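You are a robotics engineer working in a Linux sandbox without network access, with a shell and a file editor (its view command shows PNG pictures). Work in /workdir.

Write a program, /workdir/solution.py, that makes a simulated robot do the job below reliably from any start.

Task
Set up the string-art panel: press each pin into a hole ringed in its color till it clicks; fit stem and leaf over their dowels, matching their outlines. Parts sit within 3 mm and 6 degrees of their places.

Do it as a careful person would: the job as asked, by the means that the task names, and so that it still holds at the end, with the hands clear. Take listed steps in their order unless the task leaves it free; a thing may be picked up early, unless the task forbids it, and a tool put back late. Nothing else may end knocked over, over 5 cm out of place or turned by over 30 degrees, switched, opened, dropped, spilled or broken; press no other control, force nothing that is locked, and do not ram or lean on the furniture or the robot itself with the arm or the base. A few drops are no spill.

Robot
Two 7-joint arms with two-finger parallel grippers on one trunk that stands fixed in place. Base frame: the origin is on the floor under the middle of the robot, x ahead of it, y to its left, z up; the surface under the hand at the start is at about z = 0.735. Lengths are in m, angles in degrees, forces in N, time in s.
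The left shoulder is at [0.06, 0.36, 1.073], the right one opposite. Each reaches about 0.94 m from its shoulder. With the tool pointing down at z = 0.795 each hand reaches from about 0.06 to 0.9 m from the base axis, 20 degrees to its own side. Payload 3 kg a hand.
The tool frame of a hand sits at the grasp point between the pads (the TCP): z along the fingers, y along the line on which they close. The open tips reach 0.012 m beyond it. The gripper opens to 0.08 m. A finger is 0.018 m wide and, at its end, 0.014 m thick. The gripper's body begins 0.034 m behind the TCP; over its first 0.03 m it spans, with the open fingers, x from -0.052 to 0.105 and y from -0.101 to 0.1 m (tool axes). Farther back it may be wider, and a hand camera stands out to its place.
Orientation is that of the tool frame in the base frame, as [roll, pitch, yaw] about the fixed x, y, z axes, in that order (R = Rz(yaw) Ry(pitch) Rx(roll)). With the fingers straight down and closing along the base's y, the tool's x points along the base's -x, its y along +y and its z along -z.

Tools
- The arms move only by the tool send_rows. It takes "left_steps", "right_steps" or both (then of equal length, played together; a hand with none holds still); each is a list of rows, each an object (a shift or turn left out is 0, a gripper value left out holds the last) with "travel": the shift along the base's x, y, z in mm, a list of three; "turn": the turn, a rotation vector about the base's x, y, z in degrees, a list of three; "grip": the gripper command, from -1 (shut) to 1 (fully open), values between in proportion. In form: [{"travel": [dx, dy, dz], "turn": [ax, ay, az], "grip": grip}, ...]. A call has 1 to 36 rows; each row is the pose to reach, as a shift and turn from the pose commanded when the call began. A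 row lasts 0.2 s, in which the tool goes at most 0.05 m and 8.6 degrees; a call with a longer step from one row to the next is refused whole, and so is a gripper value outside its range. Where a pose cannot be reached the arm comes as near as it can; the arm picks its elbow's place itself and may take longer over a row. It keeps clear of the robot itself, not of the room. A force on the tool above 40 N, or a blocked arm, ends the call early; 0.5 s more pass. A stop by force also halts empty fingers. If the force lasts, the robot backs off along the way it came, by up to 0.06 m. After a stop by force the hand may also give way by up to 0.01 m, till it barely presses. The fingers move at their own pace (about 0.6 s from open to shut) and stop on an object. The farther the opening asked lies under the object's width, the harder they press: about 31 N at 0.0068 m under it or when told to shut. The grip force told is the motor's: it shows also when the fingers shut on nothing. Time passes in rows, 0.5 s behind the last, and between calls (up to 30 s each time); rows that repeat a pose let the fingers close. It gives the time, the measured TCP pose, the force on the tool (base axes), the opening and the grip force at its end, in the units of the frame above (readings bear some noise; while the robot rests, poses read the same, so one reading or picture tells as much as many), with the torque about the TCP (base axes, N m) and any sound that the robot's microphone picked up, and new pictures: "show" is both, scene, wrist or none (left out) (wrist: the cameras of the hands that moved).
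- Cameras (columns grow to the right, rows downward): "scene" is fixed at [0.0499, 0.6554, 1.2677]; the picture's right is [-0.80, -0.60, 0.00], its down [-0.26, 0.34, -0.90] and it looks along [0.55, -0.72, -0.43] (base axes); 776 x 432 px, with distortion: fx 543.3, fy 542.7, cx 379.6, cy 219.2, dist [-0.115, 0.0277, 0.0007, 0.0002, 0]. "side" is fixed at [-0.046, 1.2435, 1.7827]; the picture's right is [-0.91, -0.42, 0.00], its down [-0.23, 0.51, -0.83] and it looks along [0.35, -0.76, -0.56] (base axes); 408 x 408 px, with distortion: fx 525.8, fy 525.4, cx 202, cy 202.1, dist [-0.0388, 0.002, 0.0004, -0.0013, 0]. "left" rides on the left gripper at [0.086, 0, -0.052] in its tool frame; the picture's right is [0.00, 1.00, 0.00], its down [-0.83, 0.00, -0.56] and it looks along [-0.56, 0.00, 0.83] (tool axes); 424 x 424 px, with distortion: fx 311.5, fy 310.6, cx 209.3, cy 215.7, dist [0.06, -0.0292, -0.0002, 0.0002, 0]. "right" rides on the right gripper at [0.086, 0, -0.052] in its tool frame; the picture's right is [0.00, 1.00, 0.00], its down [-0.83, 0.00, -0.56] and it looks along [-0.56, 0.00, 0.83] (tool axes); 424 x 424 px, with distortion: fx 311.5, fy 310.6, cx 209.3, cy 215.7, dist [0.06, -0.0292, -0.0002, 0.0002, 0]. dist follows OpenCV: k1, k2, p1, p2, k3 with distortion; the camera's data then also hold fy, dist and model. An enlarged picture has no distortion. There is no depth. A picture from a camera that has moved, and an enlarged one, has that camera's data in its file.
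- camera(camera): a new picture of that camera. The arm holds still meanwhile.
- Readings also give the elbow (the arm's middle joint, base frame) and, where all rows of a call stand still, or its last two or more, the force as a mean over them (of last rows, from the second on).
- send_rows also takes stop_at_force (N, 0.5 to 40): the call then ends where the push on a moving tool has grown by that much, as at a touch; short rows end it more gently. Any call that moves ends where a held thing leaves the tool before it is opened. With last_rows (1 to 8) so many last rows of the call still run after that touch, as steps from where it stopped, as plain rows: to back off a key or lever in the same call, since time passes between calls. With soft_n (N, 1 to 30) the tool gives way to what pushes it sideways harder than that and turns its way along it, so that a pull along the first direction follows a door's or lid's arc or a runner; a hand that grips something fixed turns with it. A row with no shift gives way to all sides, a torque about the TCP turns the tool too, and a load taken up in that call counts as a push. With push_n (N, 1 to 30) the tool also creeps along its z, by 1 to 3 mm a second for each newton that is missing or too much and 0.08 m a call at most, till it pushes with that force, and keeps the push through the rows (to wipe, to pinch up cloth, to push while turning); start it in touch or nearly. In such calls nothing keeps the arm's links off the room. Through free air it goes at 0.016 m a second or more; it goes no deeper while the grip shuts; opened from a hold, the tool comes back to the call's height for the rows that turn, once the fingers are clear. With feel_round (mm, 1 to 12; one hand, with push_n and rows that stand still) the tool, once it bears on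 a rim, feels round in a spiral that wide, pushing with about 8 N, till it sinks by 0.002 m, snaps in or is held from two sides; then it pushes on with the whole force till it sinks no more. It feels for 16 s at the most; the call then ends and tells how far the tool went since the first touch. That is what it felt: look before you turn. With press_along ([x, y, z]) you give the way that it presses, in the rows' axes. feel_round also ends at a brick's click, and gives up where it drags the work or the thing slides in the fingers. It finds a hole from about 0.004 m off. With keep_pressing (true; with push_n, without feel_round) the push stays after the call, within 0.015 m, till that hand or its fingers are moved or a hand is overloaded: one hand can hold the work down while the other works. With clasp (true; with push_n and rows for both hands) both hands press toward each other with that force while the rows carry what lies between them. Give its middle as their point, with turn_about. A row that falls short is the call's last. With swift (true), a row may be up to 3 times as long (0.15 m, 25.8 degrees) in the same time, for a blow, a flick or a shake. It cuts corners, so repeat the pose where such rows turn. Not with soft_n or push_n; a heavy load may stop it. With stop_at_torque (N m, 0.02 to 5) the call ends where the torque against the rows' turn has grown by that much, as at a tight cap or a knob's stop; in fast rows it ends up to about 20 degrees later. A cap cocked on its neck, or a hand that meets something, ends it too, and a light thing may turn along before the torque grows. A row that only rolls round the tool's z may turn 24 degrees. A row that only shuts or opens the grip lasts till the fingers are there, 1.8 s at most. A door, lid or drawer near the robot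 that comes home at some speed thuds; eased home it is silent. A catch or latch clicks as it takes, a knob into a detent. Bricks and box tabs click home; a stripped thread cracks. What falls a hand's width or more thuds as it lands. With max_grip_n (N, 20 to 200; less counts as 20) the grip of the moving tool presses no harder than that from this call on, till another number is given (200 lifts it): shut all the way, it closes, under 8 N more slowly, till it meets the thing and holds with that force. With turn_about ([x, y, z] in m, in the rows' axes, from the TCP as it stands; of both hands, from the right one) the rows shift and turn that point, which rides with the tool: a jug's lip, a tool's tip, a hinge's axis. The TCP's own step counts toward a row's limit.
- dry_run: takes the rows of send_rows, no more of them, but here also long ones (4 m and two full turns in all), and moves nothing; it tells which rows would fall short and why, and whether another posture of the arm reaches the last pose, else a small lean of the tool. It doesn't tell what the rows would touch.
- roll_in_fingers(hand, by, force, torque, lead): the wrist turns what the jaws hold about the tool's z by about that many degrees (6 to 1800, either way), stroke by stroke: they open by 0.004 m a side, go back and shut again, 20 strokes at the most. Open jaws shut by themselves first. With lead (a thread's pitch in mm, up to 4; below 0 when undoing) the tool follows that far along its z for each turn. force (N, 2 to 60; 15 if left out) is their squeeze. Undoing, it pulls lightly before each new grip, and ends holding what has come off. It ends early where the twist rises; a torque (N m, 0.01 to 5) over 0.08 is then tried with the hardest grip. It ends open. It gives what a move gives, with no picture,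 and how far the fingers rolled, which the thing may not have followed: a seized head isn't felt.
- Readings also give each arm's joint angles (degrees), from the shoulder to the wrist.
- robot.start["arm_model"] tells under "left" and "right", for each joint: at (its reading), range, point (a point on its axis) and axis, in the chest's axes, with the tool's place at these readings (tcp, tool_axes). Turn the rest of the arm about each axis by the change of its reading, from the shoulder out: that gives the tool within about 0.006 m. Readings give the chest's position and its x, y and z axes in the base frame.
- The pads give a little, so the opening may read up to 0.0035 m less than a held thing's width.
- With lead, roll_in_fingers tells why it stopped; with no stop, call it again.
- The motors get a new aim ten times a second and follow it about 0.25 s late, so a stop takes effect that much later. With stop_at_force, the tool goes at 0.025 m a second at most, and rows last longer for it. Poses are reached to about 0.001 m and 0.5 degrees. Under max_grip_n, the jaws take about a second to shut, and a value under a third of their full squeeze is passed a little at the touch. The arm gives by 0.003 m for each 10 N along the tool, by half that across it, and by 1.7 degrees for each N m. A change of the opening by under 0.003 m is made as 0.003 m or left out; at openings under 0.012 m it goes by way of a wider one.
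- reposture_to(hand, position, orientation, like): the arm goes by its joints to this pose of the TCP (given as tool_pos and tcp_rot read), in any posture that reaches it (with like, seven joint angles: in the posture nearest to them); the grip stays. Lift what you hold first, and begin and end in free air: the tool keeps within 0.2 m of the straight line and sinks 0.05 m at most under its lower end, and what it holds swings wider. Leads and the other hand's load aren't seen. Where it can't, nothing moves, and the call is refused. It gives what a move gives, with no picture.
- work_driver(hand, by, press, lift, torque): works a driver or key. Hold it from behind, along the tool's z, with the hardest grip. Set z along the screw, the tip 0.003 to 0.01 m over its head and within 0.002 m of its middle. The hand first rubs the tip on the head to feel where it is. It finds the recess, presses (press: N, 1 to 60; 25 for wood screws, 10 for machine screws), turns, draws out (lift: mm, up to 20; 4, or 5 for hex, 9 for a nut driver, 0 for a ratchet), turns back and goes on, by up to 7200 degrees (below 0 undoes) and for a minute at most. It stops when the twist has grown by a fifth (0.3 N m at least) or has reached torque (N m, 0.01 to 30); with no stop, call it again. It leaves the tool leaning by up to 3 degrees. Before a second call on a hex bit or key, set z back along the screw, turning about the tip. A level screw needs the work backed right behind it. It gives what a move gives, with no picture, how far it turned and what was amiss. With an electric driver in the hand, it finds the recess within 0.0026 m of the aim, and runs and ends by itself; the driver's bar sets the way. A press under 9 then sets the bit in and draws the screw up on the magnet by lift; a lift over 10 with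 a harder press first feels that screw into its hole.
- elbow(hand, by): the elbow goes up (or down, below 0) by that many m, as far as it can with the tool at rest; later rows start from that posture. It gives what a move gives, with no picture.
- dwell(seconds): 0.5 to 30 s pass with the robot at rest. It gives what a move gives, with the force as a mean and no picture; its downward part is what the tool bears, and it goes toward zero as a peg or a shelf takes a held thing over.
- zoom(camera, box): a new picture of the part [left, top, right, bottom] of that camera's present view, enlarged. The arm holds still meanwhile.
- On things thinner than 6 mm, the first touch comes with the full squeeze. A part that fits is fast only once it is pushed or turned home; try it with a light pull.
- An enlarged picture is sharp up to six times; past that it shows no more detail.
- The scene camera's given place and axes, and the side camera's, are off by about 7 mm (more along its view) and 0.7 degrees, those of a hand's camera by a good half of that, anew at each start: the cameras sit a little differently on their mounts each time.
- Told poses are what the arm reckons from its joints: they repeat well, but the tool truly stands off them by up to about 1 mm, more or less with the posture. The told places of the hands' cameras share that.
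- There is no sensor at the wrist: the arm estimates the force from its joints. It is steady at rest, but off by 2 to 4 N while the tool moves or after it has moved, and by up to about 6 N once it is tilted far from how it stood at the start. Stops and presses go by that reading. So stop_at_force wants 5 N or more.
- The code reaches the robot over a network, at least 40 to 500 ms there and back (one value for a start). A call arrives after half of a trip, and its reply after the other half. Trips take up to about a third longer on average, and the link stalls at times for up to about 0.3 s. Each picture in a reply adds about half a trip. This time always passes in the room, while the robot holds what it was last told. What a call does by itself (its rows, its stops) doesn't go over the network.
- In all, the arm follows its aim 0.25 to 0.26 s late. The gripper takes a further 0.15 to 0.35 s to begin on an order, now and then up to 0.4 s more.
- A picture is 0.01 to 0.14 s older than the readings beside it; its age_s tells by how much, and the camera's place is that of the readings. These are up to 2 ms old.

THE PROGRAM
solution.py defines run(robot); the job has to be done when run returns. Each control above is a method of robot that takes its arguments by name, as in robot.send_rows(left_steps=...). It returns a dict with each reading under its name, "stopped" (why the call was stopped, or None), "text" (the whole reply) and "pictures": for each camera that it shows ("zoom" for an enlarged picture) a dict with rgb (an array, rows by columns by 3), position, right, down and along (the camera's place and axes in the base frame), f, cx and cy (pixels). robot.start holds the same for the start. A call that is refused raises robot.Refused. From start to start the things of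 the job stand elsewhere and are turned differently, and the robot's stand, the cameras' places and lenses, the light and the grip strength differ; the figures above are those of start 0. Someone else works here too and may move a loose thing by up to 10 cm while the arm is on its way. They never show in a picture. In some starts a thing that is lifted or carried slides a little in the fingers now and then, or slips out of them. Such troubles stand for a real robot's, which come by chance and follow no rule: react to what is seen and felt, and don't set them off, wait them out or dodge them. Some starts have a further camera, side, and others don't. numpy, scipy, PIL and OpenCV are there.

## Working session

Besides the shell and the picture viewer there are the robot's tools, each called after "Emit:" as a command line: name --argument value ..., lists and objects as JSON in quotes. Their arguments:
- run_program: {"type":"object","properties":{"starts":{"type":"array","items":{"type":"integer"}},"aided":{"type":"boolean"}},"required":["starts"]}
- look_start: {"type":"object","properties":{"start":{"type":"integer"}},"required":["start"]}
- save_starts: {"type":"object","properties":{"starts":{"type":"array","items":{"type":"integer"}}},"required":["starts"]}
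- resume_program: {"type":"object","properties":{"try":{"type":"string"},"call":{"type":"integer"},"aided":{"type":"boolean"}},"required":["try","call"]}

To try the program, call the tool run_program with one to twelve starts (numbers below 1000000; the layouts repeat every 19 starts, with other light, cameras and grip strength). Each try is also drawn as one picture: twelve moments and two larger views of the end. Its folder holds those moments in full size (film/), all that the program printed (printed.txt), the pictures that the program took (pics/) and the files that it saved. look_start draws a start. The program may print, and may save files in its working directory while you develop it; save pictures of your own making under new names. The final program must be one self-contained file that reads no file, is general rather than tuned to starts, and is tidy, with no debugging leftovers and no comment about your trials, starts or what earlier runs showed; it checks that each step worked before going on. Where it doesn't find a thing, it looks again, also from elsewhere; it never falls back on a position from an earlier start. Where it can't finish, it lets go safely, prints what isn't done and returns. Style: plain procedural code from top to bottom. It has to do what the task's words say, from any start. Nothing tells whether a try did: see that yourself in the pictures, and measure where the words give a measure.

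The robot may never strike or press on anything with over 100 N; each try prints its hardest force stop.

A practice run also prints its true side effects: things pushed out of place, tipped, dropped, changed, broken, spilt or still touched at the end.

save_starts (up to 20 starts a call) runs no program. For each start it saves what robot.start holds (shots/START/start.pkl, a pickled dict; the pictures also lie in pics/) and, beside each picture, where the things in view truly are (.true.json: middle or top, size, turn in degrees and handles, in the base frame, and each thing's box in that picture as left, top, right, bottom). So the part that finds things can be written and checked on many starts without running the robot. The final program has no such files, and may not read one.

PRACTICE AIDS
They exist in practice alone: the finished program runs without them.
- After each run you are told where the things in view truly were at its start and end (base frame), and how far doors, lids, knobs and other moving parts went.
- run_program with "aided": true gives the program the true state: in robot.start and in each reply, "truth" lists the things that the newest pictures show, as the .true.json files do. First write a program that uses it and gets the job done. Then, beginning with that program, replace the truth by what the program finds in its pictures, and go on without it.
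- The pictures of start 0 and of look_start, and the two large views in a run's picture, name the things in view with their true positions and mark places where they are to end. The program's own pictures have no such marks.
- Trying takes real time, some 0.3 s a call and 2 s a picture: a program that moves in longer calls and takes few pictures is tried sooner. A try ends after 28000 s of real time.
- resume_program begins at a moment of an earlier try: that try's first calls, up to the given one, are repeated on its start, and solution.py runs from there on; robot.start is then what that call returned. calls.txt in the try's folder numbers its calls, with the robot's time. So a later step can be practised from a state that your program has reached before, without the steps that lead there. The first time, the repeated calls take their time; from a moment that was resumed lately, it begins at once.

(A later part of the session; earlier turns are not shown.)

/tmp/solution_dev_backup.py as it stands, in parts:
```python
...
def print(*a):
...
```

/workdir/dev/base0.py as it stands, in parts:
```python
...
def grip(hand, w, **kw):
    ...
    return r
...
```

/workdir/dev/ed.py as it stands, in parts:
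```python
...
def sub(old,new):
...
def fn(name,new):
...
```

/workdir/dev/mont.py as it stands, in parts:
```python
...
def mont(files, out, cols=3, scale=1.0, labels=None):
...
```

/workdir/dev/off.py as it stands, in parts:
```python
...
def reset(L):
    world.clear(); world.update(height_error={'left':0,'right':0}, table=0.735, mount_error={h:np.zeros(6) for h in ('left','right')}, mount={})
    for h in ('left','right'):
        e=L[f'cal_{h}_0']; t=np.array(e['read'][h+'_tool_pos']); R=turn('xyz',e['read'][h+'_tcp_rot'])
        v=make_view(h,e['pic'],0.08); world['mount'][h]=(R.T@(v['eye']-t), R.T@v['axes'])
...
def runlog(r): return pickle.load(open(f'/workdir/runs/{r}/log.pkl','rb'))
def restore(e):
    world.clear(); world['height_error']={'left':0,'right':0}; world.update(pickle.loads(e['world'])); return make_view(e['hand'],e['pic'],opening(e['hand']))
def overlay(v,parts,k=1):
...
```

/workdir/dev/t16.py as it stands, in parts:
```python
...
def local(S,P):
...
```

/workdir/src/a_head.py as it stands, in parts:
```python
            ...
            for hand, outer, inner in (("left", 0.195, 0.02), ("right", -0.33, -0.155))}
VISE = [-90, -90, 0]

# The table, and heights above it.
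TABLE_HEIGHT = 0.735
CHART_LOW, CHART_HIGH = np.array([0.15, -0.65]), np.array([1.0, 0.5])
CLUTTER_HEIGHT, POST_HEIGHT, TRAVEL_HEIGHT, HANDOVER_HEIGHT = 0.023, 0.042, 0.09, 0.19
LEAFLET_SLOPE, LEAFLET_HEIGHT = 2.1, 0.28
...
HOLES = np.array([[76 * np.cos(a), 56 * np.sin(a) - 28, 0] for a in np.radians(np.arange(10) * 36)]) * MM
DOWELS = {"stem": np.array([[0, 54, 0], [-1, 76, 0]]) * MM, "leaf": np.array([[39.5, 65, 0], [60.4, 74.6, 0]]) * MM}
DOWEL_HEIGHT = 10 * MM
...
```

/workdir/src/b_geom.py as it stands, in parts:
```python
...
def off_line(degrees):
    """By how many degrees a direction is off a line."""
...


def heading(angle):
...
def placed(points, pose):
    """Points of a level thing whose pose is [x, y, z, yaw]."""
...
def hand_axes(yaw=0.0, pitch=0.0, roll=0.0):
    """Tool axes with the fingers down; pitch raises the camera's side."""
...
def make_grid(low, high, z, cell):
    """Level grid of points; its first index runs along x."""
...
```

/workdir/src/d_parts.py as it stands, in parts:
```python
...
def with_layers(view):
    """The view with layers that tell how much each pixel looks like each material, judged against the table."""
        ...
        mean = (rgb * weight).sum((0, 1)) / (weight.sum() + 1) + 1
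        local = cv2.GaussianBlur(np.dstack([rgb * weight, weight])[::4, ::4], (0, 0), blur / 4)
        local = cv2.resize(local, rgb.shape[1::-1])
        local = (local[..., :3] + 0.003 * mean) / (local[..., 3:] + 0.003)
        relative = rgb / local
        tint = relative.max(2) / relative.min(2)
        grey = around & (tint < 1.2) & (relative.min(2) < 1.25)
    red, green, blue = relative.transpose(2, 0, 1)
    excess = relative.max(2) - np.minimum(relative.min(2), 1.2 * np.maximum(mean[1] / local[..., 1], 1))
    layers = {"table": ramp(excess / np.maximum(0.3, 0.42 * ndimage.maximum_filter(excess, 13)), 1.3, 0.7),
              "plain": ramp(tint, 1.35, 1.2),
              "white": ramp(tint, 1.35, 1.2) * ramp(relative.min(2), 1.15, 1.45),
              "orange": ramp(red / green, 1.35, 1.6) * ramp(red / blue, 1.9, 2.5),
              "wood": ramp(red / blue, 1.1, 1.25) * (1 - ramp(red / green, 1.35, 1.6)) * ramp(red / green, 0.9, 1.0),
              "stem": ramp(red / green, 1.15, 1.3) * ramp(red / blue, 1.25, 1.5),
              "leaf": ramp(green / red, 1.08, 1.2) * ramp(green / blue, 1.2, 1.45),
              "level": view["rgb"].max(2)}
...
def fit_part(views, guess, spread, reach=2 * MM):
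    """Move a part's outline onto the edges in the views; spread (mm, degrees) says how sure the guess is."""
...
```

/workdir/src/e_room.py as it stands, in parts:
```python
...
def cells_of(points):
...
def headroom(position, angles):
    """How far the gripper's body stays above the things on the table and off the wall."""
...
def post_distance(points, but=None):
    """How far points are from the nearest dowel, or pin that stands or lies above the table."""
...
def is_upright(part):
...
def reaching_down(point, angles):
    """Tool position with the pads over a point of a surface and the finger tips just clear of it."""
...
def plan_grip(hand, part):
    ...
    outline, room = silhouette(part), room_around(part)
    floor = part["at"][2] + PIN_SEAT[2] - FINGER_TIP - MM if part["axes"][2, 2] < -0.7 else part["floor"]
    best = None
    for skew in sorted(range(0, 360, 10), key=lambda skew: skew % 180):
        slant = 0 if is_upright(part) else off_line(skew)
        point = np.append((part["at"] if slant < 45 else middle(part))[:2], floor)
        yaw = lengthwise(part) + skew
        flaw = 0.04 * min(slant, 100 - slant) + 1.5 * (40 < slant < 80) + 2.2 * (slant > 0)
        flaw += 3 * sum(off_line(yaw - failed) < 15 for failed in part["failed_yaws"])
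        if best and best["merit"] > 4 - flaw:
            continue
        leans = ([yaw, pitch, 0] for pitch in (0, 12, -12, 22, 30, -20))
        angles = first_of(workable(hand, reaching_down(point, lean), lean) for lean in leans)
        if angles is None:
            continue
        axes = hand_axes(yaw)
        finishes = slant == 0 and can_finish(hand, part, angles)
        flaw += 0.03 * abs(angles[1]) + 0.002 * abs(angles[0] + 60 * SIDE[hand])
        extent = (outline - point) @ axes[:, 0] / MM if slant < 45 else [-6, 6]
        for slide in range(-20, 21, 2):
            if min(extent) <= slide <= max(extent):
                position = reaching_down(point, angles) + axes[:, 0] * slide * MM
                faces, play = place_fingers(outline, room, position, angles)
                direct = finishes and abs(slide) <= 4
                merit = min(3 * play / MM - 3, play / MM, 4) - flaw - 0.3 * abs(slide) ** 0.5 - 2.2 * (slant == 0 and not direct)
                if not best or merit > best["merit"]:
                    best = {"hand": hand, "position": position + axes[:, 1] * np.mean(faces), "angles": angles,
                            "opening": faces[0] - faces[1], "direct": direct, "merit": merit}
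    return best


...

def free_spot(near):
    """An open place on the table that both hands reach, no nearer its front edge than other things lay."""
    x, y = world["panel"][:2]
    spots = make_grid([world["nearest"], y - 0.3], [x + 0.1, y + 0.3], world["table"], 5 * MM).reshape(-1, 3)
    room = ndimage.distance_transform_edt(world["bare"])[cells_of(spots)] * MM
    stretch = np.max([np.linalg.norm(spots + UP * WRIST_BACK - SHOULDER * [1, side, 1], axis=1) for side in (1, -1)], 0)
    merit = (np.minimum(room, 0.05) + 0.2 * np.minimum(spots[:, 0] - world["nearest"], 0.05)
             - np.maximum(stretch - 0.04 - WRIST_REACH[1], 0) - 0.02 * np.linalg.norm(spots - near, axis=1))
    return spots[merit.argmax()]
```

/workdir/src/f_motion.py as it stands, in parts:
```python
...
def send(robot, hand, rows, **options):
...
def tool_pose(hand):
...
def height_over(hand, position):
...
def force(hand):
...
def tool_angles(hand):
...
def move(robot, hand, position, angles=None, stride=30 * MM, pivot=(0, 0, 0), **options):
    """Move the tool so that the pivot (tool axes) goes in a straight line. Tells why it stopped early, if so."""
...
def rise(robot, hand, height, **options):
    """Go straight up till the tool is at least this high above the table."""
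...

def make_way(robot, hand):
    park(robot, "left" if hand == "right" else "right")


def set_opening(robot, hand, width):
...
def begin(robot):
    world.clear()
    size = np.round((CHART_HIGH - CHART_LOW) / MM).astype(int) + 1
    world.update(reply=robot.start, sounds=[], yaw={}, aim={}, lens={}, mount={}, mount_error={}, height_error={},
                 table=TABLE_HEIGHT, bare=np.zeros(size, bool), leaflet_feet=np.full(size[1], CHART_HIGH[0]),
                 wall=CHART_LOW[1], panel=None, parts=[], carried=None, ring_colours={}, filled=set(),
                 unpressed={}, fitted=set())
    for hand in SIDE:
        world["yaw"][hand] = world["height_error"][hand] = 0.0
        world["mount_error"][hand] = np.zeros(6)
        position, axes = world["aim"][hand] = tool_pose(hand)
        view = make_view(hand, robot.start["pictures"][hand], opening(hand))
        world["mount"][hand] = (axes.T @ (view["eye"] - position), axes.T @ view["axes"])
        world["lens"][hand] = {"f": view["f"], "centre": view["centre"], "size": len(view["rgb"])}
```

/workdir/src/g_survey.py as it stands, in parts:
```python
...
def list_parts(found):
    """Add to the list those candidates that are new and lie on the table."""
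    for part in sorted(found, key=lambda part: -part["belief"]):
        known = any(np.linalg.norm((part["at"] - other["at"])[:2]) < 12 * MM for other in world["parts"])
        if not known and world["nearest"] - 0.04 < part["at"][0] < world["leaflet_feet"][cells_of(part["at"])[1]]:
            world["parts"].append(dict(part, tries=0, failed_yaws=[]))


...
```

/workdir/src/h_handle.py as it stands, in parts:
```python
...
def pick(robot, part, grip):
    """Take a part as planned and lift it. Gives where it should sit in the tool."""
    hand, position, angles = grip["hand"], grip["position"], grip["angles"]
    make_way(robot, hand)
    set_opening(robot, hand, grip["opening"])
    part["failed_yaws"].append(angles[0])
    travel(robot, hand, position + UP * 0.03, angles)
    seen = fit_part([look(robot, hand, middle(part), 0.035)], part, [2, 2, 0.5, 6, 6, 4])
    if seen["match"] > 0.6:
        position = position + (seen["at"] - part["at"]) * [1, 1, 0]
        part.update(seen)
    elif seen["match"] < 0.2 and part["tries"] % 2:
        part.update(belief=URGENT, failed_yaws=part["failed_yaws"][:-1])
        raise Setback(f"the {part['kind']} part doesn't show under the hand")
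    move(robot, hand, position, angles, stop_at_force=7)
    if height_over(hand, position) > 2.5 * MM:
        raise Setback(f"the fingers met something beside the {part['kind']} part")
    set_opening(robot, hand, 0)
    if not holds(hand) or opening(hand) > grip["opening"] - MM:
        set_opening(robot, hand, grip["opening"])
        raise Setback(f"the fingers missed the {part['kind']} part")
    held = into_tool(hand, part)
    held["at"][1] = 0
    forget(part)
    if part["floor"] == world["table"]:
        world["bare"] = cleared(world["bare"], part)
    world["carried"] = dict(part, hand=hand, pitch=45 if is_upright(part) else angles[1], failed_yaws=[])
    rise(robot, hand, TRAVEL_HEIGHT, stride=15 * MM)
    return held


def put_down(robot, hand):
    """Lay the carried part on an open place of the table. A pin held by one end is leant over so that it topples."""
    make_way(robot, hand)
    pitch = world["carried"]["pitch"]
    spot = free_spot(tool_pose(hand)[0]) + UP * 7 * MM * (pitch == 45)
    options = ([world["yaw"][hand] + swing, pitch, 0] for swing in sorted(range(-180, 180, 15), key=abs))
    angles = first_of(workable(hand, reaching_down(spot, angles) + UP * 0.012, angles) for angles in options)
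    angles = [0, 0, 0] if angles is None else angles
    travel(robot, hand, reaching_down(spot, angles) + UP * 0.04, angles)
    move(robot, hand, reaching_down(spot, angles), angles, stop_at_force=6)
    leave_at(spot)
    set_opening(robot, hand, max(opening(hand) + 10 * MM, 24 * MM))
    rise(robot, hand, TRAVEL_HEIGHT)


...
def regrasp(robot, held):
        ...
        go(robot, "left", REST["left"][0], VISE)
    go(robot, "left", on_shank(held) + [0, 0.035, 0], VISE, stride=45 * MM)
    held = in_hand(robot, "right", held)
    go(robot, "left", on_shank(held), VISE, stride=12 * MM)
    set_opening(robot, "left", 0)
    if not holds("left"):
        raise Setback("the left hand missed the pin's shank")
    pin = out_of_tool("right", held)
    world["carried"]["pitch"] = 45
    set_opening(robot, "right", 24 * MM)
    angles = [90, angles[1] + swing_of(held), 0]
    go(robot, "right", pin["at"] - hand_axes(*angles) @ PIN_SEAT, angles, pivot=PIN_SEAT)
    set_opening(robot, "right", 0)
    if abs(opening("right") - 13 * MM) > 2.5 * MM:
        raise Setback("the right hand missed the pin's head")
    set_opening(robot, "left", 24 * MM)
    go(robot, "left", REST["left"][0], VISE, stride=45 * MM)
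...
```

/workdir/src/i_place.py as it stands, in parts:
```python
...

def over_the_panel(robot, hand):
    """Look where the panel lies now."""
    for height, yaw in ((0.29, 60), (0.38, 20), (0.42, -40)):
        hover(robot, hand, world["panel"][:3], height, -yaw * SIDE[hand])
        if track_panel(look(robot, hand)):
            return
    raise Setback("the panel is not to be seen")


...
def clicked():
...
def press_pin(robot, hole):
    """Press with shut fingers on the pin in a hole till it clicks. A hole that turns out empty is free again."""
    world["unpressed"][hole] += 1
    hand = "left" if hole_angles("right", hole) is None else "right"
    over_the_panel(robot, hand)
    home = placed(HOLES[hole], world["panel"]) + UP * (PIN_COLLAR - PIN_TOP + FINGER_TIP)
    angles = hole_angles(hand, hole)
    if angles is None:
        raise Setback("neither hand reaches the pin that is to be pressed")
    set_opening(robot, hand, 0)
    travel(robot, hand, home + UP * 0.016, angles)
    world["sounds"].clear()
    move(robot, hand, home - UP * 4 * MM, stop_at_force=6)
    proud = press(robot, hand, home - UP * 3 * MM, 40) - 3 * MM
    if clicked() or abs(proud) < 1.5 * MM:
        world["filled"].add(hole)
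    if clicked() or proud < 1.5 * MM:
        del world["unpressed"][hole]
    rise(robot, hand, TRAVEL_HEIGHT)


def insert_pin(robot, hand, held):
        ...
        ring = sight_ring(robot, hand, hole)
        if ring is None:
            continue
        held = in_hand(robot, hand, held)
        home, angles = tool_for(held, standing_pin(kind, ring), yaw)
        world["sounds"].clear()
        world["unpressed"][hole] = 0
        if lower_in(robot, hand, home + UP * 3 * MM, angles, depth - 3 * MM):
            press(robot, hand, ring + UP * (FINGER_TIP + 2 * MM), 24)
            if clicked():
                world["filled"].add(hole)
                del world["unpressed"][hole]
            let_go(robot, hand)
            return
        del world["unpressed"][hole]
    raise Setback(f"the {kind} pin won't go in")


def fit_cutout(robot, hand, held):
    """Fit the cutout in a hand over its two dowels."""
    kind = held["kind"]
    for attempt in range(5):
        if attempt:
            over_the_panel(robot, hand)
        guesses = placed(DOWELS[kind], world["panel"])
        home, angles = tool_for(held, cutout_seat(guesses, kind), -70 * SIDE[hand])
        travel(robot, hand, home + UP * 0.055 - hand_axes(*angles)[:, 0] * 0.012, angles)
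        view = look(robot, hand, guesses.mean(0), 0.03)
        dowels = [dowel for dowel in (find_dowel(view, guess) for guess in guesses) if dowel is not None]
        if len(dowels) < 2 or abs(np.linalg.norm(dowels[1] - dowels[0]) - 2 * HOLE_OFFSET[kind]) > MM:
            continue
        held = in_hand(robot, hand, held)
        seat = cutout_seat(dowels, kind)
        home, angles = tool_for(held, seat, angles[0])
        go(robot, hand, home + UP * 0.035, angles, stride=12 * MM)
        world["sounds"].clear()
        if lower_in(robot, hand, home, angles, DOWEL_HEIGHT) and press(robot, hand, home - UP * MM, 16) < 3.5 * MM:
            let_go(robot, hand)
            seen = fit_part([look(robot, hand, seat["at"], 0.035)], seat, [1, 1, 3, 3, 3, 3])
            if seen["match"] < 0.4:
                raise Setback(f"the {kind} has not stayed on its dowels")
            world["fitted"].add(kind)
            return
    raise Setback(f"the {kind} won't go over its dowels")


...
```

View /tmp/a.png

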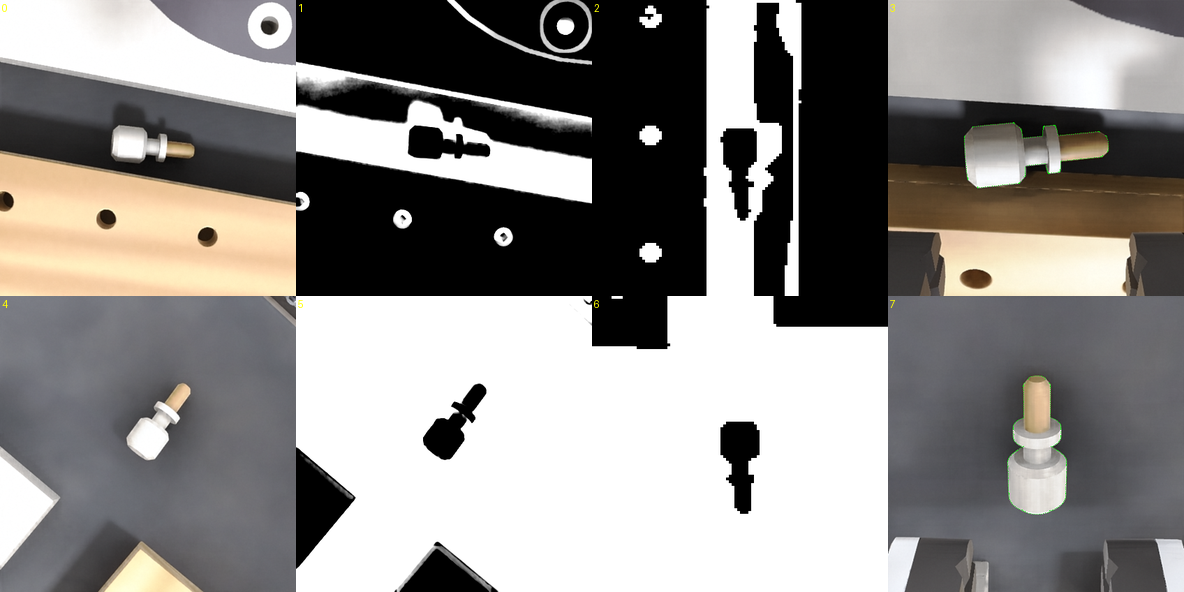

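```bash
cd /workdir/dev && python3 - <<'EOF'
from ed import *
fn('press','''
def wiggle(robot, hand):
    """A small circle with a twist either way, which lets a sticking pin creep in."""
    rows = [{"travel": (2 * heading(angle)).tolist(), "turn": [0, 0, 10 * np.sin(angle)]}
            for angle in np.radians(range(0, 361, 40))]
    if send(robot, hand, rows + [{"travel": [0, 0, 0]}] * 2)["stopped"]:
        world["aim"][hand] = tool_pose(hand)


def press(robot, hand, lowest, limit, wiggles=0):
    """Push straight down, yielding to any sideways force, then ease off. Gives the height left over lowest."""
    for _ in range(30):
        wiggling = wiggles > 0 and not clicked()
        if wiggling and force(hand)[2] > 13:
            wiggle(robot, hand)
            wiggles -= 1
        push = force(hand)
        firm = push[2] > (13 if clicked() else limit)
        if height_over(hand, lowest) < 0 or firm and not wiggling:
            break
        down = 0 if firm else 1.8 if np.linalg.norm(push[:2]) < 3.5 else 0.5
        if move(robot, hand, world["aim"][hand][0] + np.append(np.clip(0.35 * push[:2], -1.5, 1.5), -down) * MM):
            break
    position = tool_pose(hand)[0]
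    move(robot, hand, position, stride=4 * MM)
    return position[2] - lowest[2]
''')
sub('''    over_the_panel(robot, hand)
    home = placed(HOLES[hole], world["panel"]) + UP''','''    if world["unpressed"][hole] > 1:
        over_the_panel(robot, hand)
    home = placed(HOLES[hole], world["panel"]) + UP''')
sub('''    set_opening(robot, hand, 0)
    travel(robot, hand, home + UP * 0.016, angles)''','''    make_way(robot, hand)
    set_opening(robot, hand, 0)
    travel(robot, hand, home + UP * 0.016, angles)''')
sub('''home - UP * 3 * MM, 40) - 3 * MM''','''home - UP * 3 * MM, 14 + 4 * world["unpressed"][hole], wiggles=8) - 3 * MM''')
sub('''(FINGER_TIP + 2 * MM), 24)
''','''(FINGER_TIP + 4 * MM), 13)
            world["panel"][:2] += (tool_pose(hand)[0] - home)[:2] / 2
''')
sub('''home + UP * 0.055 - hand_axes(*angles)[:, 0] * 0.012, angles)''','''home - hand_axes(*angles) @ [0.016, 0, 0.06], angles)''')
sub('''[[39.5, 65, 0], [60.4, 74.6, 0]]''','''[[40, 65.2, 0], [60, 74.5, 0]]''')
# carrying low
sub('''CLUTTER_HEIGHT, POST_HEIGHT, TRAVEL_HEIGHT, HANDOVER_HEIGHT = 0.023, 0.042, 0.09, 0.19''','''CLUTTER_HEIGHT, POST_HEIGHT = 0.023, 0.042
CARRY_HEIGHT, TRAVEL_HEIGHT, HANDOVER_HEIGHT = 0.044, 0.09, 0.19''')
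fn('travel','''
def least_height():
    """How high the tool travels at least. What lies flat in the fingers is carried low, so that it can't fall far."""
    return CARRY_HEIGHT if world["carried"] and world["carried"]["pitch"] != TOPPLING else TRAVEL_HEIGHT


def passes(position, angles):
    over_posts = post_distance(position) > 0.05 or position[2] > world["table"] + POST_HEIGHT + 0.021
    return over_posts and headroom(position, angles) > 0.015


def travel(robot, hand, position, angles):
    """Go to a pose by a way that is high enough to clear everything on the table."""
    if tool_angles(hand)[1] < -45:
        go(robot, hand, tool_pose(hand)[0], [world["yaw"][hand], 0, 0])
    start, first = tool_pose(hand)[0], tool_angles(hand)
    position, angles = np.asarray(position, float), np.asarray(angles, float)
    for height in np.arange(least_height(), 0.38, 0.01):
        begin_at, end_at = (np.maximum(point, [-9, -9, world["table"] + height]) for point in (start, position))
        if all(passes(begin_at + (end_at - begin_at) * share, first + (angles - first) * share)
               for share in np.linspace(0, 1, 30)):
            break
    rise(robot, hand, height)
    go(robot, hand, end_at, angles, stride=(22 if world["carried"] else 32) * MM)
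    if end_at[2] > position[2]:
        go(robot, hand, position, angles, stride=12 * MM)
        world["aim"][hand] = tool_pose(hand)
''')
sub('''pitch=45 if is_upright(part) else angles[1], failed_yaws=[])
    rise(robot, hand, TRAVEL_HEIGHT, stride=15 * MM)''','''pitch=TOPPLING if is_upright(part) else angles[1], failed=[])
    rise(robot, hand, least_height(), stride=12 * MM)''')
sub('''free_spot(tool_pose(hand)[0]) + UP * 7 * MM * (pitch == 45)''','''free_spot(hand) + UP * 7 * MM * (pitch == TOPPLING)''')
sub('''reaching_down(spot, angles) + UP * 0.04, angles)''','''reaching_down(spot, angles) + UP * 0.032, angles)''')
sub('''world["carried"]["pitch"] = 45''','''world["carried"]["pitch"] = TOPPLING''')
sub('''VISE = [-90, -90, 0]
''','''VISE = [-90, -90, 0]
TOPPLING = 45
''')
sub('''        go(robot, hand, home + UP * 0.035, angles, stride=12 * MM)
''','''        go(robot, hand, home + UP * 0.045, angles)
        go(robot, hand, home + UP * 0.03)
        world["aim"][hand] = tool_pose(hand)
''')
fn('free_spot','''
def free_spot(hand):
    """An open place, well back from the table's front edge, that both this hand and the right one reach."""
    x, y = world["panel"][:2]
    spots = make_grid([world["nearest"], y - 0.24], [x + 0.1, y + 0.3], world["table"], 5 * MM).reshape(-1, 3)
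    room = ndimage.distance_transform_edt(world["bare"])[cells_of(spots)] * MM
    stretch = np.max([np.linalg.norm(spots + UP * WRIST_BACK - SHOULDER * [1, SIDE[user], 1], axis=1)
                      for user in (hand, "right")], 0)
    merit = (np.minimum(room, 0.048) + 0.15 * np.minimum(spots[:, 0] - world["nearest"], 0.1)
             - np.maximum(stretch - 0.04 - WRIST_REACH[1], 0) - 0.02 * np.linalg.norm(spots - tool_pose(hand)[0], axis=1))
    return spots[merit.argmax()]
''')
# failed grips
sub('''        flaw += 3 * sum(off_line(yaw - failed) < 15 for failed in part["failed_yaws"])
''','''        failed = [grip["position"] for grip in part["failed"] if off_line(yaw - grip["angles"][0]) < 7]
        flaw += 2 * len(failed)
''')
sub('''            if min(extent) <= slide <= max(extent):
                position = reaching_down(point, angles) + axes[:, 0] * slide * MM
''','''            position = reaching_down(point, angles) + axes[:, 0] * slide * MM
            if min(extent) <= slide <= max(extent) and all(abs((position - at) @ axes[:, 0]) > 3 * MM for at in failed):
''')
sub('tries=0, failed_yaws=[])','tries=0, failed=[])')
sub('part["failed_yaws"].append(angles[0])','part["failed"].append(grip)')
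sub('failed_yaws=part["failed_yaws"][:-1]','failed=part["failed"][:-1]')
# table level
sub('''    excess = relative.max(2) - np.minimum(relative.min(2), 1.2 * np.maximum(mean[1] / local[..., 1], 1))''','''    levels = world["table_levels"][view["hand"]]
    levels.append(mean[1])
    lit = np.maximum(max(mean[1], np.median(levels)) / local[..., 1], 1)
    excess = relative.max(2) - np.minimum(relative.min(2), 1.2 * lit)
    excess /= np.clip(relative.min(2), 1, lit)''')
sub('''        world["mount_error"][hand] = np.zeros(6)
''','''        world["mount_error"][hand], world["table_levels"][hand] = np.zeros(6), []
''')
sub('''unpressed={}, fitted=set())''','''unpressed={}, fitted=set(), table_levels={})''')
EOF
sed -i "s/world.clear(); world.update(height_error={'left':0,'right':0},/world.clear(); world.update(table_levels={'left':[],'right':[]},height_error={'left':0,'right':0},/; s/    world.clear(); world\['height_error'\]=/    tl=world.get('table_levels',{'left':[],'right':[]}); world.clear(); world['table_levels']=tl; world['height_error']=/" off.py
cat > t22.py <<'EOF'
from off import *
ims=[]
for r,ns in ((29,(532,)),(19,()),(20,()),(26,())):
    L=runlog(f'014_start{r}'); world.clear(); pick=[]
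    for e in L:
        if 'look_for' in e['who']:
            v=with_layers(restore(e)); pick.append(((v['table']<0.5).mean()+9*(e['n'] in ns),v))
        if 'fits' in e and e['fits'][0][0]['kind']=='leaf' and 'pick' in e['who'] and r==19:
            v=restore(e); o=[]
            for h in (10.7,11,11.3,11.6): HOLE_OFFSET['leaf']=h*MM; o.append(round(fit_part([v],*e['fits'][0][:2])['match'],2))
            print(o)
    print(r,np.percentile(world['table_levels']['right'],[0,25,50,75,100]).round())
    v=max(pick,key=lambda p:p[0])[1]; ims+=[v['rgb'].astype(np.uint8),np.dstack([v['table']*255]*3).astype(np.uint8)]
mont(ims,'/tmp/a.png',4,0.6)
EOF
python3 t22.py
```

```text
29 [ 52.  56. 100. 137. 173.]
[0.71, 0.79, 0.92, 0.99]
[0.76, 0.81, 0.97, 0.95]
[0.72, 0.81, 0.97, 0.97]
[0.7, 0.79, 0.95, 0.97]
[0.72, 0.81, 0.96, 0.97]
19 [ 73.  99. 117. 125. 132.]
20 [ 79. 100. 115. 119. 140.]
26 [ 97. 109. 120. 133. 156.]
```

View /tmp/a.png

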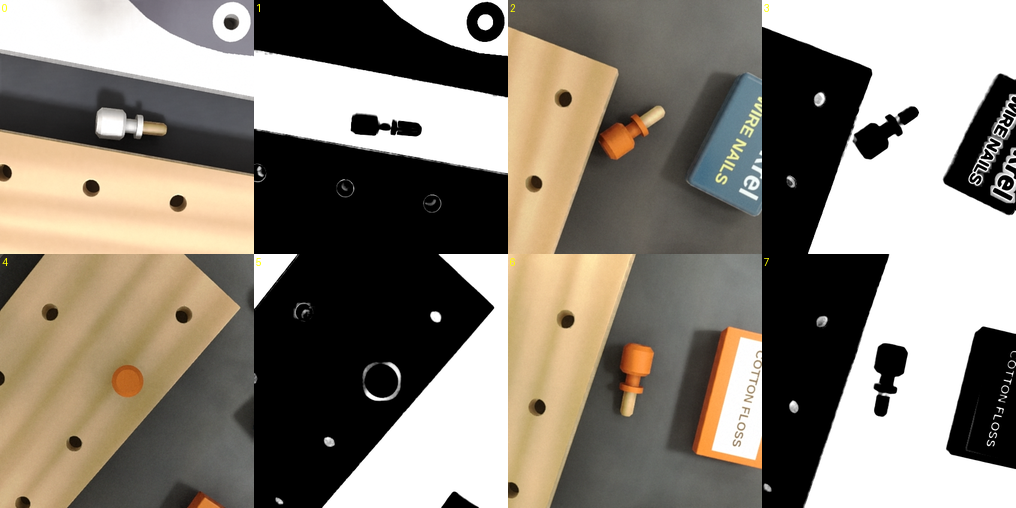

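```bash
cd /workdir; wc -l src/*.py; cat src/a_head.py src/i_place.py
```

```text
   82 src/a_head.py
  121 src/b_geom.py
  104 src/c_panel.py
  292 src/d_parts.py
  203 src/e_room.py
  217 src/f_motion.py
  170 src/g_survey.py
  121 src/h_handle.py
  258 src/i_place.py
 1568 total
"""Set up the string-art panel: ten pins into their ringed holes, then stem and leaf.

Pins lie on their sides, so the right hand picks each one up by the head, lets the left
hand hold it by the shank, takes the head again from behind and presses it in.
Lengths are in metres; the angles of poses are in radians, those of hands in degrees.
"""
import contextlib
import functools
import itertools

import cv2
import numpy as np
from scipy import ndimage
from scipy.optimize import least_squares
from scipy.spatial.transform import Rotation

MM = 0.001
UP = np.array([0.0, 0.0, 1.0])

# The hand, in tool axes.
EYE = np.array([0.086, 0.0, -0.052])
GAZE = np.array([-0.562, 0.0, 0.827])
FINGER_TIP = 12 * MM
WIDE_OPEN = 80 * MM
FINGER_HALF_WIDTH, FINGER_THICK = 9.5 * MM, 15 * MM
HAND_BOXES = (([-22, -105, -100], [22, 105, -34]), ([-53, -18, -85], [0, 18, -44]),
              ([20, -14, -90], [98, 14, -45]), ([98, -14, -90], [111, 14, -58]), ([-55, -55, -270], [55, 55, -100]))
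SIDE = {"left": 1, "right": -1}
SHOULDER = np.array([0.06, 0.36, 1.073])
WRIST_BACK, WRIST_OFFSET, WRIST_REACH = 0.207, 0.088, (0.25, 0.70)
TUCKED = -10.0

# Where the hands wait, and from where they look over the table: position and (yaw, pitch, roll).
REST = {"left": ([0.46, 0.40, 0.98], [-90, 0, 0]), "right": ([0.60, -0.40, 1.06], [80, 0, 0])}
LOOKOUTS = {hand: [([x, y, 1.03], [0, pitch, 0]) for x, y, pitch in
                   ((0.46, outer, 34), (0.66, outer, 15), (0.66, inner, 15), (0.46, inner, 34))]
            for hand, outer, inner in (("left", 0.195, 0.02), ("right", -0.33, -0.155))}
VISE = [-90, -90, 0]
TOPPLING = 45

# The table, and heights above it.
TABLE_HEIGHT = 0.735
CHART_LOW, CHART_HIGH = np.array([0.15, -0.65]), np.array([1.0, 0.5])
CLUTTER_HEIGHT, POST_HEIGHT = 0.023, 0.042
CARRY_HEIGHT, TRAVEL_HEIGHT, HANDOVER_HEIGHT = 0.044, 0.09, 0.19
LEAFLET_SLOPE, LEAFLET_HEIGHT = 2.1, 0.28

# The panel, in its own axes: y runs from the pumpkin to the stem.
PANEL_HALF = 105 * MM
PANEL_THICK = 18 * MM
RING_RADIUS = 8 * MM
HOLES = np.array([[76 * np.cos(a), 56 * np.sin(a) - 28, 0] for a in np.radians(np.arange(10) * 36)]) * MM
DOWELS = {"stem": np.array([[0, 54, 0], [-1, 76, 0]]) * MM, "leaf": np.array([[40, 65.2, 0], [60, 74.5, 0]]) * MM}
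DOWEL_HEIGHT = 10 * MM

# A pin, in its own axes: z runs from the middle of its head to its tip. Rows of (z, radius).
PIN_PROFILE = np.array([[-6.5, 5], [-4.5, 7], [5, 7], [6.5, 5.5], [6.51, 3.2], [12, 3.2], [12.01, 5.5],
                        [14.5, 5.5], [14.51, 3], [25, 3], [26.5, 1.9]]) * MM
PIN_TOP, PIN_COLLAR, PIN_TIP = -6.5 * MM, 14.5 * MM, 26.5 * MM
PIN_DROOP = 9.0
PIN_COLOURS = ("orange", "white")
PIN_SEAT = np.array([0, 0, 4 * MM])
HOLDER_THICK = 20 * MM

# The cutouts' top faces, in their own axes: x runs from one hole to the other.
LEAF_EDGE = [[33.6 * np.sin(a), 33.6 * np.cos(a) - 19.6] for a in np.radians(np.linspace(54.3, -54.3, 9))[:-1]]
OUTLINES = {"leaf": np.vstack([LEAF_EDGE, -np.array(LEAF_EDGE)]) * MM,
            "stem": np.array([[-20.6, 12.4], [-21.6, -11.6], [-2.9, -8.5], [12.8, -10.2], [24.9, 2.1],
                              [17.3, 11.5], [-0.5, 7.5]]) * MM}
HOLE_OFFSET = {"leaf": 11.6 * MM, "stem": 11.0 * MM}
CUTOUT_THICK = 12 * MM
CUTOUT_BORE = 3.5 * MM
SEARCH_TURNS = np.radians(np.arange(0, 360, 6))
STRAY_TILE = 0.06

# The belief given to a part that has just been dropped or moved, so that it is looked for first.
URGENT = 20

# What has been measured so far in this run.
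world = {}


# ---------------------------------------------------------------- placing

def over_the_panel(robot, hand):
    """Look where the panel lies now."""
    for height, yaw in ((0.29, 60), (0.38, 20), (0.42, -40)):
        hover(robot, hand, world["panel"][:3], height, -yaw * SIDE[hand])
        if track_panel(look(robot, hand)):
            return
    raise Setback("the panel is not to be seen")


def tool_for(held, seat, near_yaw):
    """Tool position and angles that bring a held part to its seat. A pin may be turned any way about its axis."""
    axes = seat["axes"] @ held["axes"].T
    if held["kind"] in PIN_COLOURS:
        lean = np.cross(held["axes"][:, 2], UP)
        axes = hand_axes(near_yaw) @ Rotation.from_rotvec(unit(lean) * np.arcsin(np.linalg.norm(lean))).as_matrix()
    angles = hand_angles(axes, near_yaw)
    if abs(angles[1]) > 25 or abs(angles[2]) > 7:
        raise Setback(f"the {held['kind']} part has turned in the fingers")
    return seat["at"] - axes @ held["at"], angles


def lower_in(robot, hand, home, angles, depth):
    """Lower a part into a seat that begins depth above home, feeling for the way if need be. Tells if it went in."""
    move(robot, hand, home + UP * (depth + 3 * MM), angles, stride=4 * MM, stop_at_force=9)
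    if height_over(hand, home) > depth + 5 * MM:
        return False
    move(robot, hand, home, angles, stride=2 * MM, stop_at_force=7)
    if height_over(hand, home) > depth - 2.5 * MM:
        reply = send(robot, hand, [{"travel": [0, 0, 0]}] * 4, push_n=9, feel_round=2.5, press_along=[0, 0, -1])
        world["aim"][hand] = tool_pose(hand)
        mind_load(reply["stopped"])
    return height_over(hand, home) < depth - 2.5 * MM


def clicked():
    return any("snap" in sound or "click" in sound for sound in world["sounds"])


def wiggle(robot, hand):
    """A small circle with a twist either way, which lets a sticking pin creep in."""
    rows = [{"travel": (2 * heading(angle)).tolist(), "turn": [0, 0, 10 * np.sin(angle)]}
            for angle in np.radians(range(0, 361, 40))]
    if send(robot, hand, rows + [{"travel": [0, 0, 0]}] * 2)["stopped"]:
        world["aim"][hand] = tool_pose(hand)


def press(robot, hand, lowest, limit, wiggles=0):
    """Push straight down, yielding to any sideways force, then ease off. Gives the height left over lowest."""
    for _ in range(30):
        wiggling = wiggles > 0 and not clicked()
        if wiggling and force(hand)[2] > 13:
            wiggle(robot, hand)
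            wiggles -= 1
        push = force(hand)
        firm = push[2] > (13 if clicked() else limit)
        if height_over(hand, lowest) < 0 or firm and not wiggling:
            break
        down = 0 if firm else 1.8 if np.linalg.norm(push[:2]) < 3.5 else 0.5
        if move(robot, hand, world["aim"][hand][0] + np.append(np.clip(0.35 * push[:2], -1.5, 1.5), -down) * MM):
            break
    position = tool_pose(hand)[0]
    move(robot, hand, position, stride=4 * MM)
    return position[2] - lowest[2]


def let_go(robot, hand):
    world["carried"] = None
    set_opening(robot, hand, opening(hand) + 8 * MM)
    rise(robot, hand, TRAVEL_HEIGHT, stride=15 * MM)


def hole_angles(hand, hole):
    """Angles at which a hand can work over a hole, or None."""
    above = placed(HOLES[hole], world["panel"]) + UP * 0.02
    return first_of(workable(hand, above, [-yaw * SIDE[hand], 0, 0]) for yaw in (50, 0, -50, 100))


def sight_ring(robot, hand, hole):
    """Where a hole is exactly, from close above it; or None."""
    guess = placed(HOLES[hole], world["panel"])
    ring = find_ring(look(robot, hand, guess, 0.02), guess, 5 * MM)
    if ring is None or ring["colour"] != world["ring_colours"][hole]:
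        return None
    world["panel"][:3] += ring["at"] - guess
    return ring["at"]


def press_pin(robot, hole):
    """Press with shut fingers on the pin in a hole till it clicks. A hole that turns out empty is free again."""
    world["unpressed"][hole] += 1
    hand = "left" if hole_angles("right", hole) is None else "right"
    if world["unpressed"][hole] > 1:
        over_the_panel(robot, hand)
    home = placed(HOLES[hole], world["panel"]) + UP * (PIN_COLLAR - PIN_TOP + FINGER_TIP)
    angles = hole_angles(hand, hole)
    if angles is None:
        raise Setback("neither hand reaches the pin that is to be pressed")
    make_way(robot, hand)
    set_opening(robot, hand, 0)
    travel(robot, hand, home + UP * 0.016, angles)
    world["sounds"].clear()
    move(robot, hand, home - UP * 4 * MM, stop_at_force=6)
    proud = press(robot, hand, home - UP * 3 * MM, 14 + 4 * world["unpressed"][hole], wiggles=8) - 3 * MM
    if clicked() or abs(proud) < 1.5 * MM:
        world["filled"].add(hole)
    if clicked() or proud < 1.5 * MM:
        del world["unpressed"][hole]
    rise(robot, hand, TRAVEL_HEIGHT)


def insert_pin(robot, hand, held):
    """Press the pin in a hand into an empty hole that is ringed in its colour."""
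    kind, depth = held["kind"], PIN_TIP - PIN_COLLAR
    for attempt in range(5):
        if attempt:
            over_the_panel(robot, hand)
        holes = [hole for hole in empty_holes() if world["ring_colours"][hole] == kind and hole_angles(hand, hole) is not None]
        if not holes:
            raise Setback(f"the {hand} hand reaches no empty {kind} hole")
        hole = holes[attempt // 2 % len(holes)]
        yaw = hole_angles(hand, hole)[0]
        home, angles = tool_for(held, standing_pin(kind, placed(HOLES[hole], world["panel"])), yaw)
        travel(robot, hand, home + UP * (depth + 0.026), angles)
        ring = sight_ring(robot, hand, hole)
        if ring is None:
            continue
        held = in_hand(robot, hand, held)
        home, angles = tool_for(held, standing_pin(kind, ring), yaw)
        world["sounds"].clear()
        world["unpressed"][hole] = 0
        if lower_in(robot, hand, home + UP * 3 * MM, angles, depth - 3 * MM):
            press(robot, hand, ring + UP * (FINGER_TIP + 4 * MM), 13)
            world["panel"][:2] += (tool_pose(hand)[0] - home)[:2] / 2
            if clicked():
                world["filled"].add(hole)
                del world["unpressed"][hole]
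            let_go(robot, hand)
            return
        del world["unpressed"][hole]
    raise Setback(f"the {kind} pin won't go in")


def fit_cutout(robot, hand, held):
    """Fit the cutout in a hand over its two dowels."""
    kind = held["kind"]
    for attempt in range(5):
        if attempt:
            over_the_panel(robot, hand)
        guesses = placed(DOWELS[kind], world["panel"])
        home, angles = tool_for(held, cutout_seat(guesses, kind), -70 * SIDE[hand])
        travel(robot, hand, home - hand_axes(*angles) @ [0.016, 0, 0.06], angles)
        view = look(robot, hand, guesses.mean(0), 0.03)
        dowels = [dowel for dowel in (find_dowel(view, guess) for guess in guesses) if dowel is not None]
        if len(dowels) < 2 or abs(np.linalg.norm(dowels[1] - dowels[0]) - 2 * HOLE_OFFSET[kind]) > MM:
            continue
        held = in_hand(robot, hand, held)
        seat = cutout_seat(dowels, kind)
        home, angles = tool_for(held, seat, angles[0])
        go(robot, hand, home + UP * 0.045, angles)
        go(robot, hand, home + UP * 0.03)
        world["aim"][hand] = tool_pose(hand)
        world["sounds"].clear()
        if lower_in(robot, hand, home, angles, DOWEL_HEIGHT) and press(robot, hand, home - UP * MM, 16) < 3.5 * MM:
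            let_go(robot, hand)
            seen = fit_part([look(robot, hand, seat["at"], 0.035)], seat, [1, 1, 3, 3, 3, 3])
            if seen["match"] < 0.4:
                raise Setback(f"the {kind} has not stayed on its dowels")
            world["fitted"].add(kind)
            return
    raise Setback(f"the {kind} won't go over its dowels")


# ---------------------------------------------------------------- the job

def handle(robot, part, hand):
    """Take one part and bring it to its place, or to where it can be taken better."""
    part["tries"] += 1
    inspect(robot, hand, part)
    grip = best_grip(part)
    if grip is None:
        raise Setback(f"neither hand can get at the {part['kind']} part")
    hand = grip["hand"]
    held = pick(robot, part, grip)
    if not grip["direct"]:
        put_down(robot, hand)
    elif part["kind"] in OUTLINES:
        fit_cutout(robot, hand, held)
    elif is_upright(part):
        insert_pin(robot, hand, held)
    else:
        insert_pin(robot, hand, regrasp(robot, held))


def search_again(robot, height):
    views = survey(robot, height)
    track_panel(*views)
    take_stock(views)


def recover(robot):
    """Get both hands empty and clear of things."""
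    if tool_angles("left")[1] < -45 and tool_pose("left")[0][1] < REST["left"][0][1] - 0.01:
        set_opening(robot, "left" if holds("right") else "right", 24 * MM)
        go(robot, "left", REST["left"][0], VISE)
    for hand in SIDE:
        if holds(hand) and not world["carried"]:
            let_go(robot, hand)
        rise(robot, hand, TRAVEL_HEIGHT)
    for hand in SIDE:
        if holds(hand) and world["carried"]:
            put_down(robot, hand)


def attempt_step(robot, step, *arguments):
    """Carry out a step and, if it fails, clear up after it. Tells whether it worked."""
    for action, values in [(step, arguments)] + [(recover, ())] * 3:
        try:
            action(robot, *values)
            return action is step
        except (Setback, robot.Refused) as trouble:
            print("Setback:", trouble)
    return False


def place_all(robot, kinds):
    """Bring all parts of some kinds to their places, as far as that can be done."""
    attempt_step(robot, over_the_panel, "right")
    searched_at = []
    for _ in range(12 + 5 * len(wanted())):
        holes = [hole for hole, presses in world["unpressed"].items() if presses < 4]
        if holes:
            attempt_step(robot, press_pin, holes[0])
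            continue
        searches = searched_at.count(len(wanted()))
        part, hand = next_part(kinds)
        if part is not None:
            attempt_step(robot, handle, part, hand)
        elif set(kinds) & set(wanted()) and searches < 3:
            searched_at.append(len(wanted()))
            attempt_step(robot, search_again, 0.02 * searches)
        else:
            return


def run(robot):
    begin(robot)
    if any(attempt_step(robot, get_ready, height) for height in (0, 0.03, 0.06)):
        for kinds in (PIN_COLOURS, ["stem"], ["leaf"]):
            place_all(robot, kinds)
    attempt_step(robot, recover)
    for hand in SIDE:
        attempt_step(robot, park, hand)
    undone = [f"the {kind} is not fitted" for kind in OUTLINES if kind not in world["fitted"]]
    if len(world["filled"]) < len(HOLES):
        undone.insert(0, f"{len(HOLES) - len(world['filled'])} of the pins are not pressed home")
    print("Not done: " + "; ".join(undone) if undone else "The panel is set up.")
```

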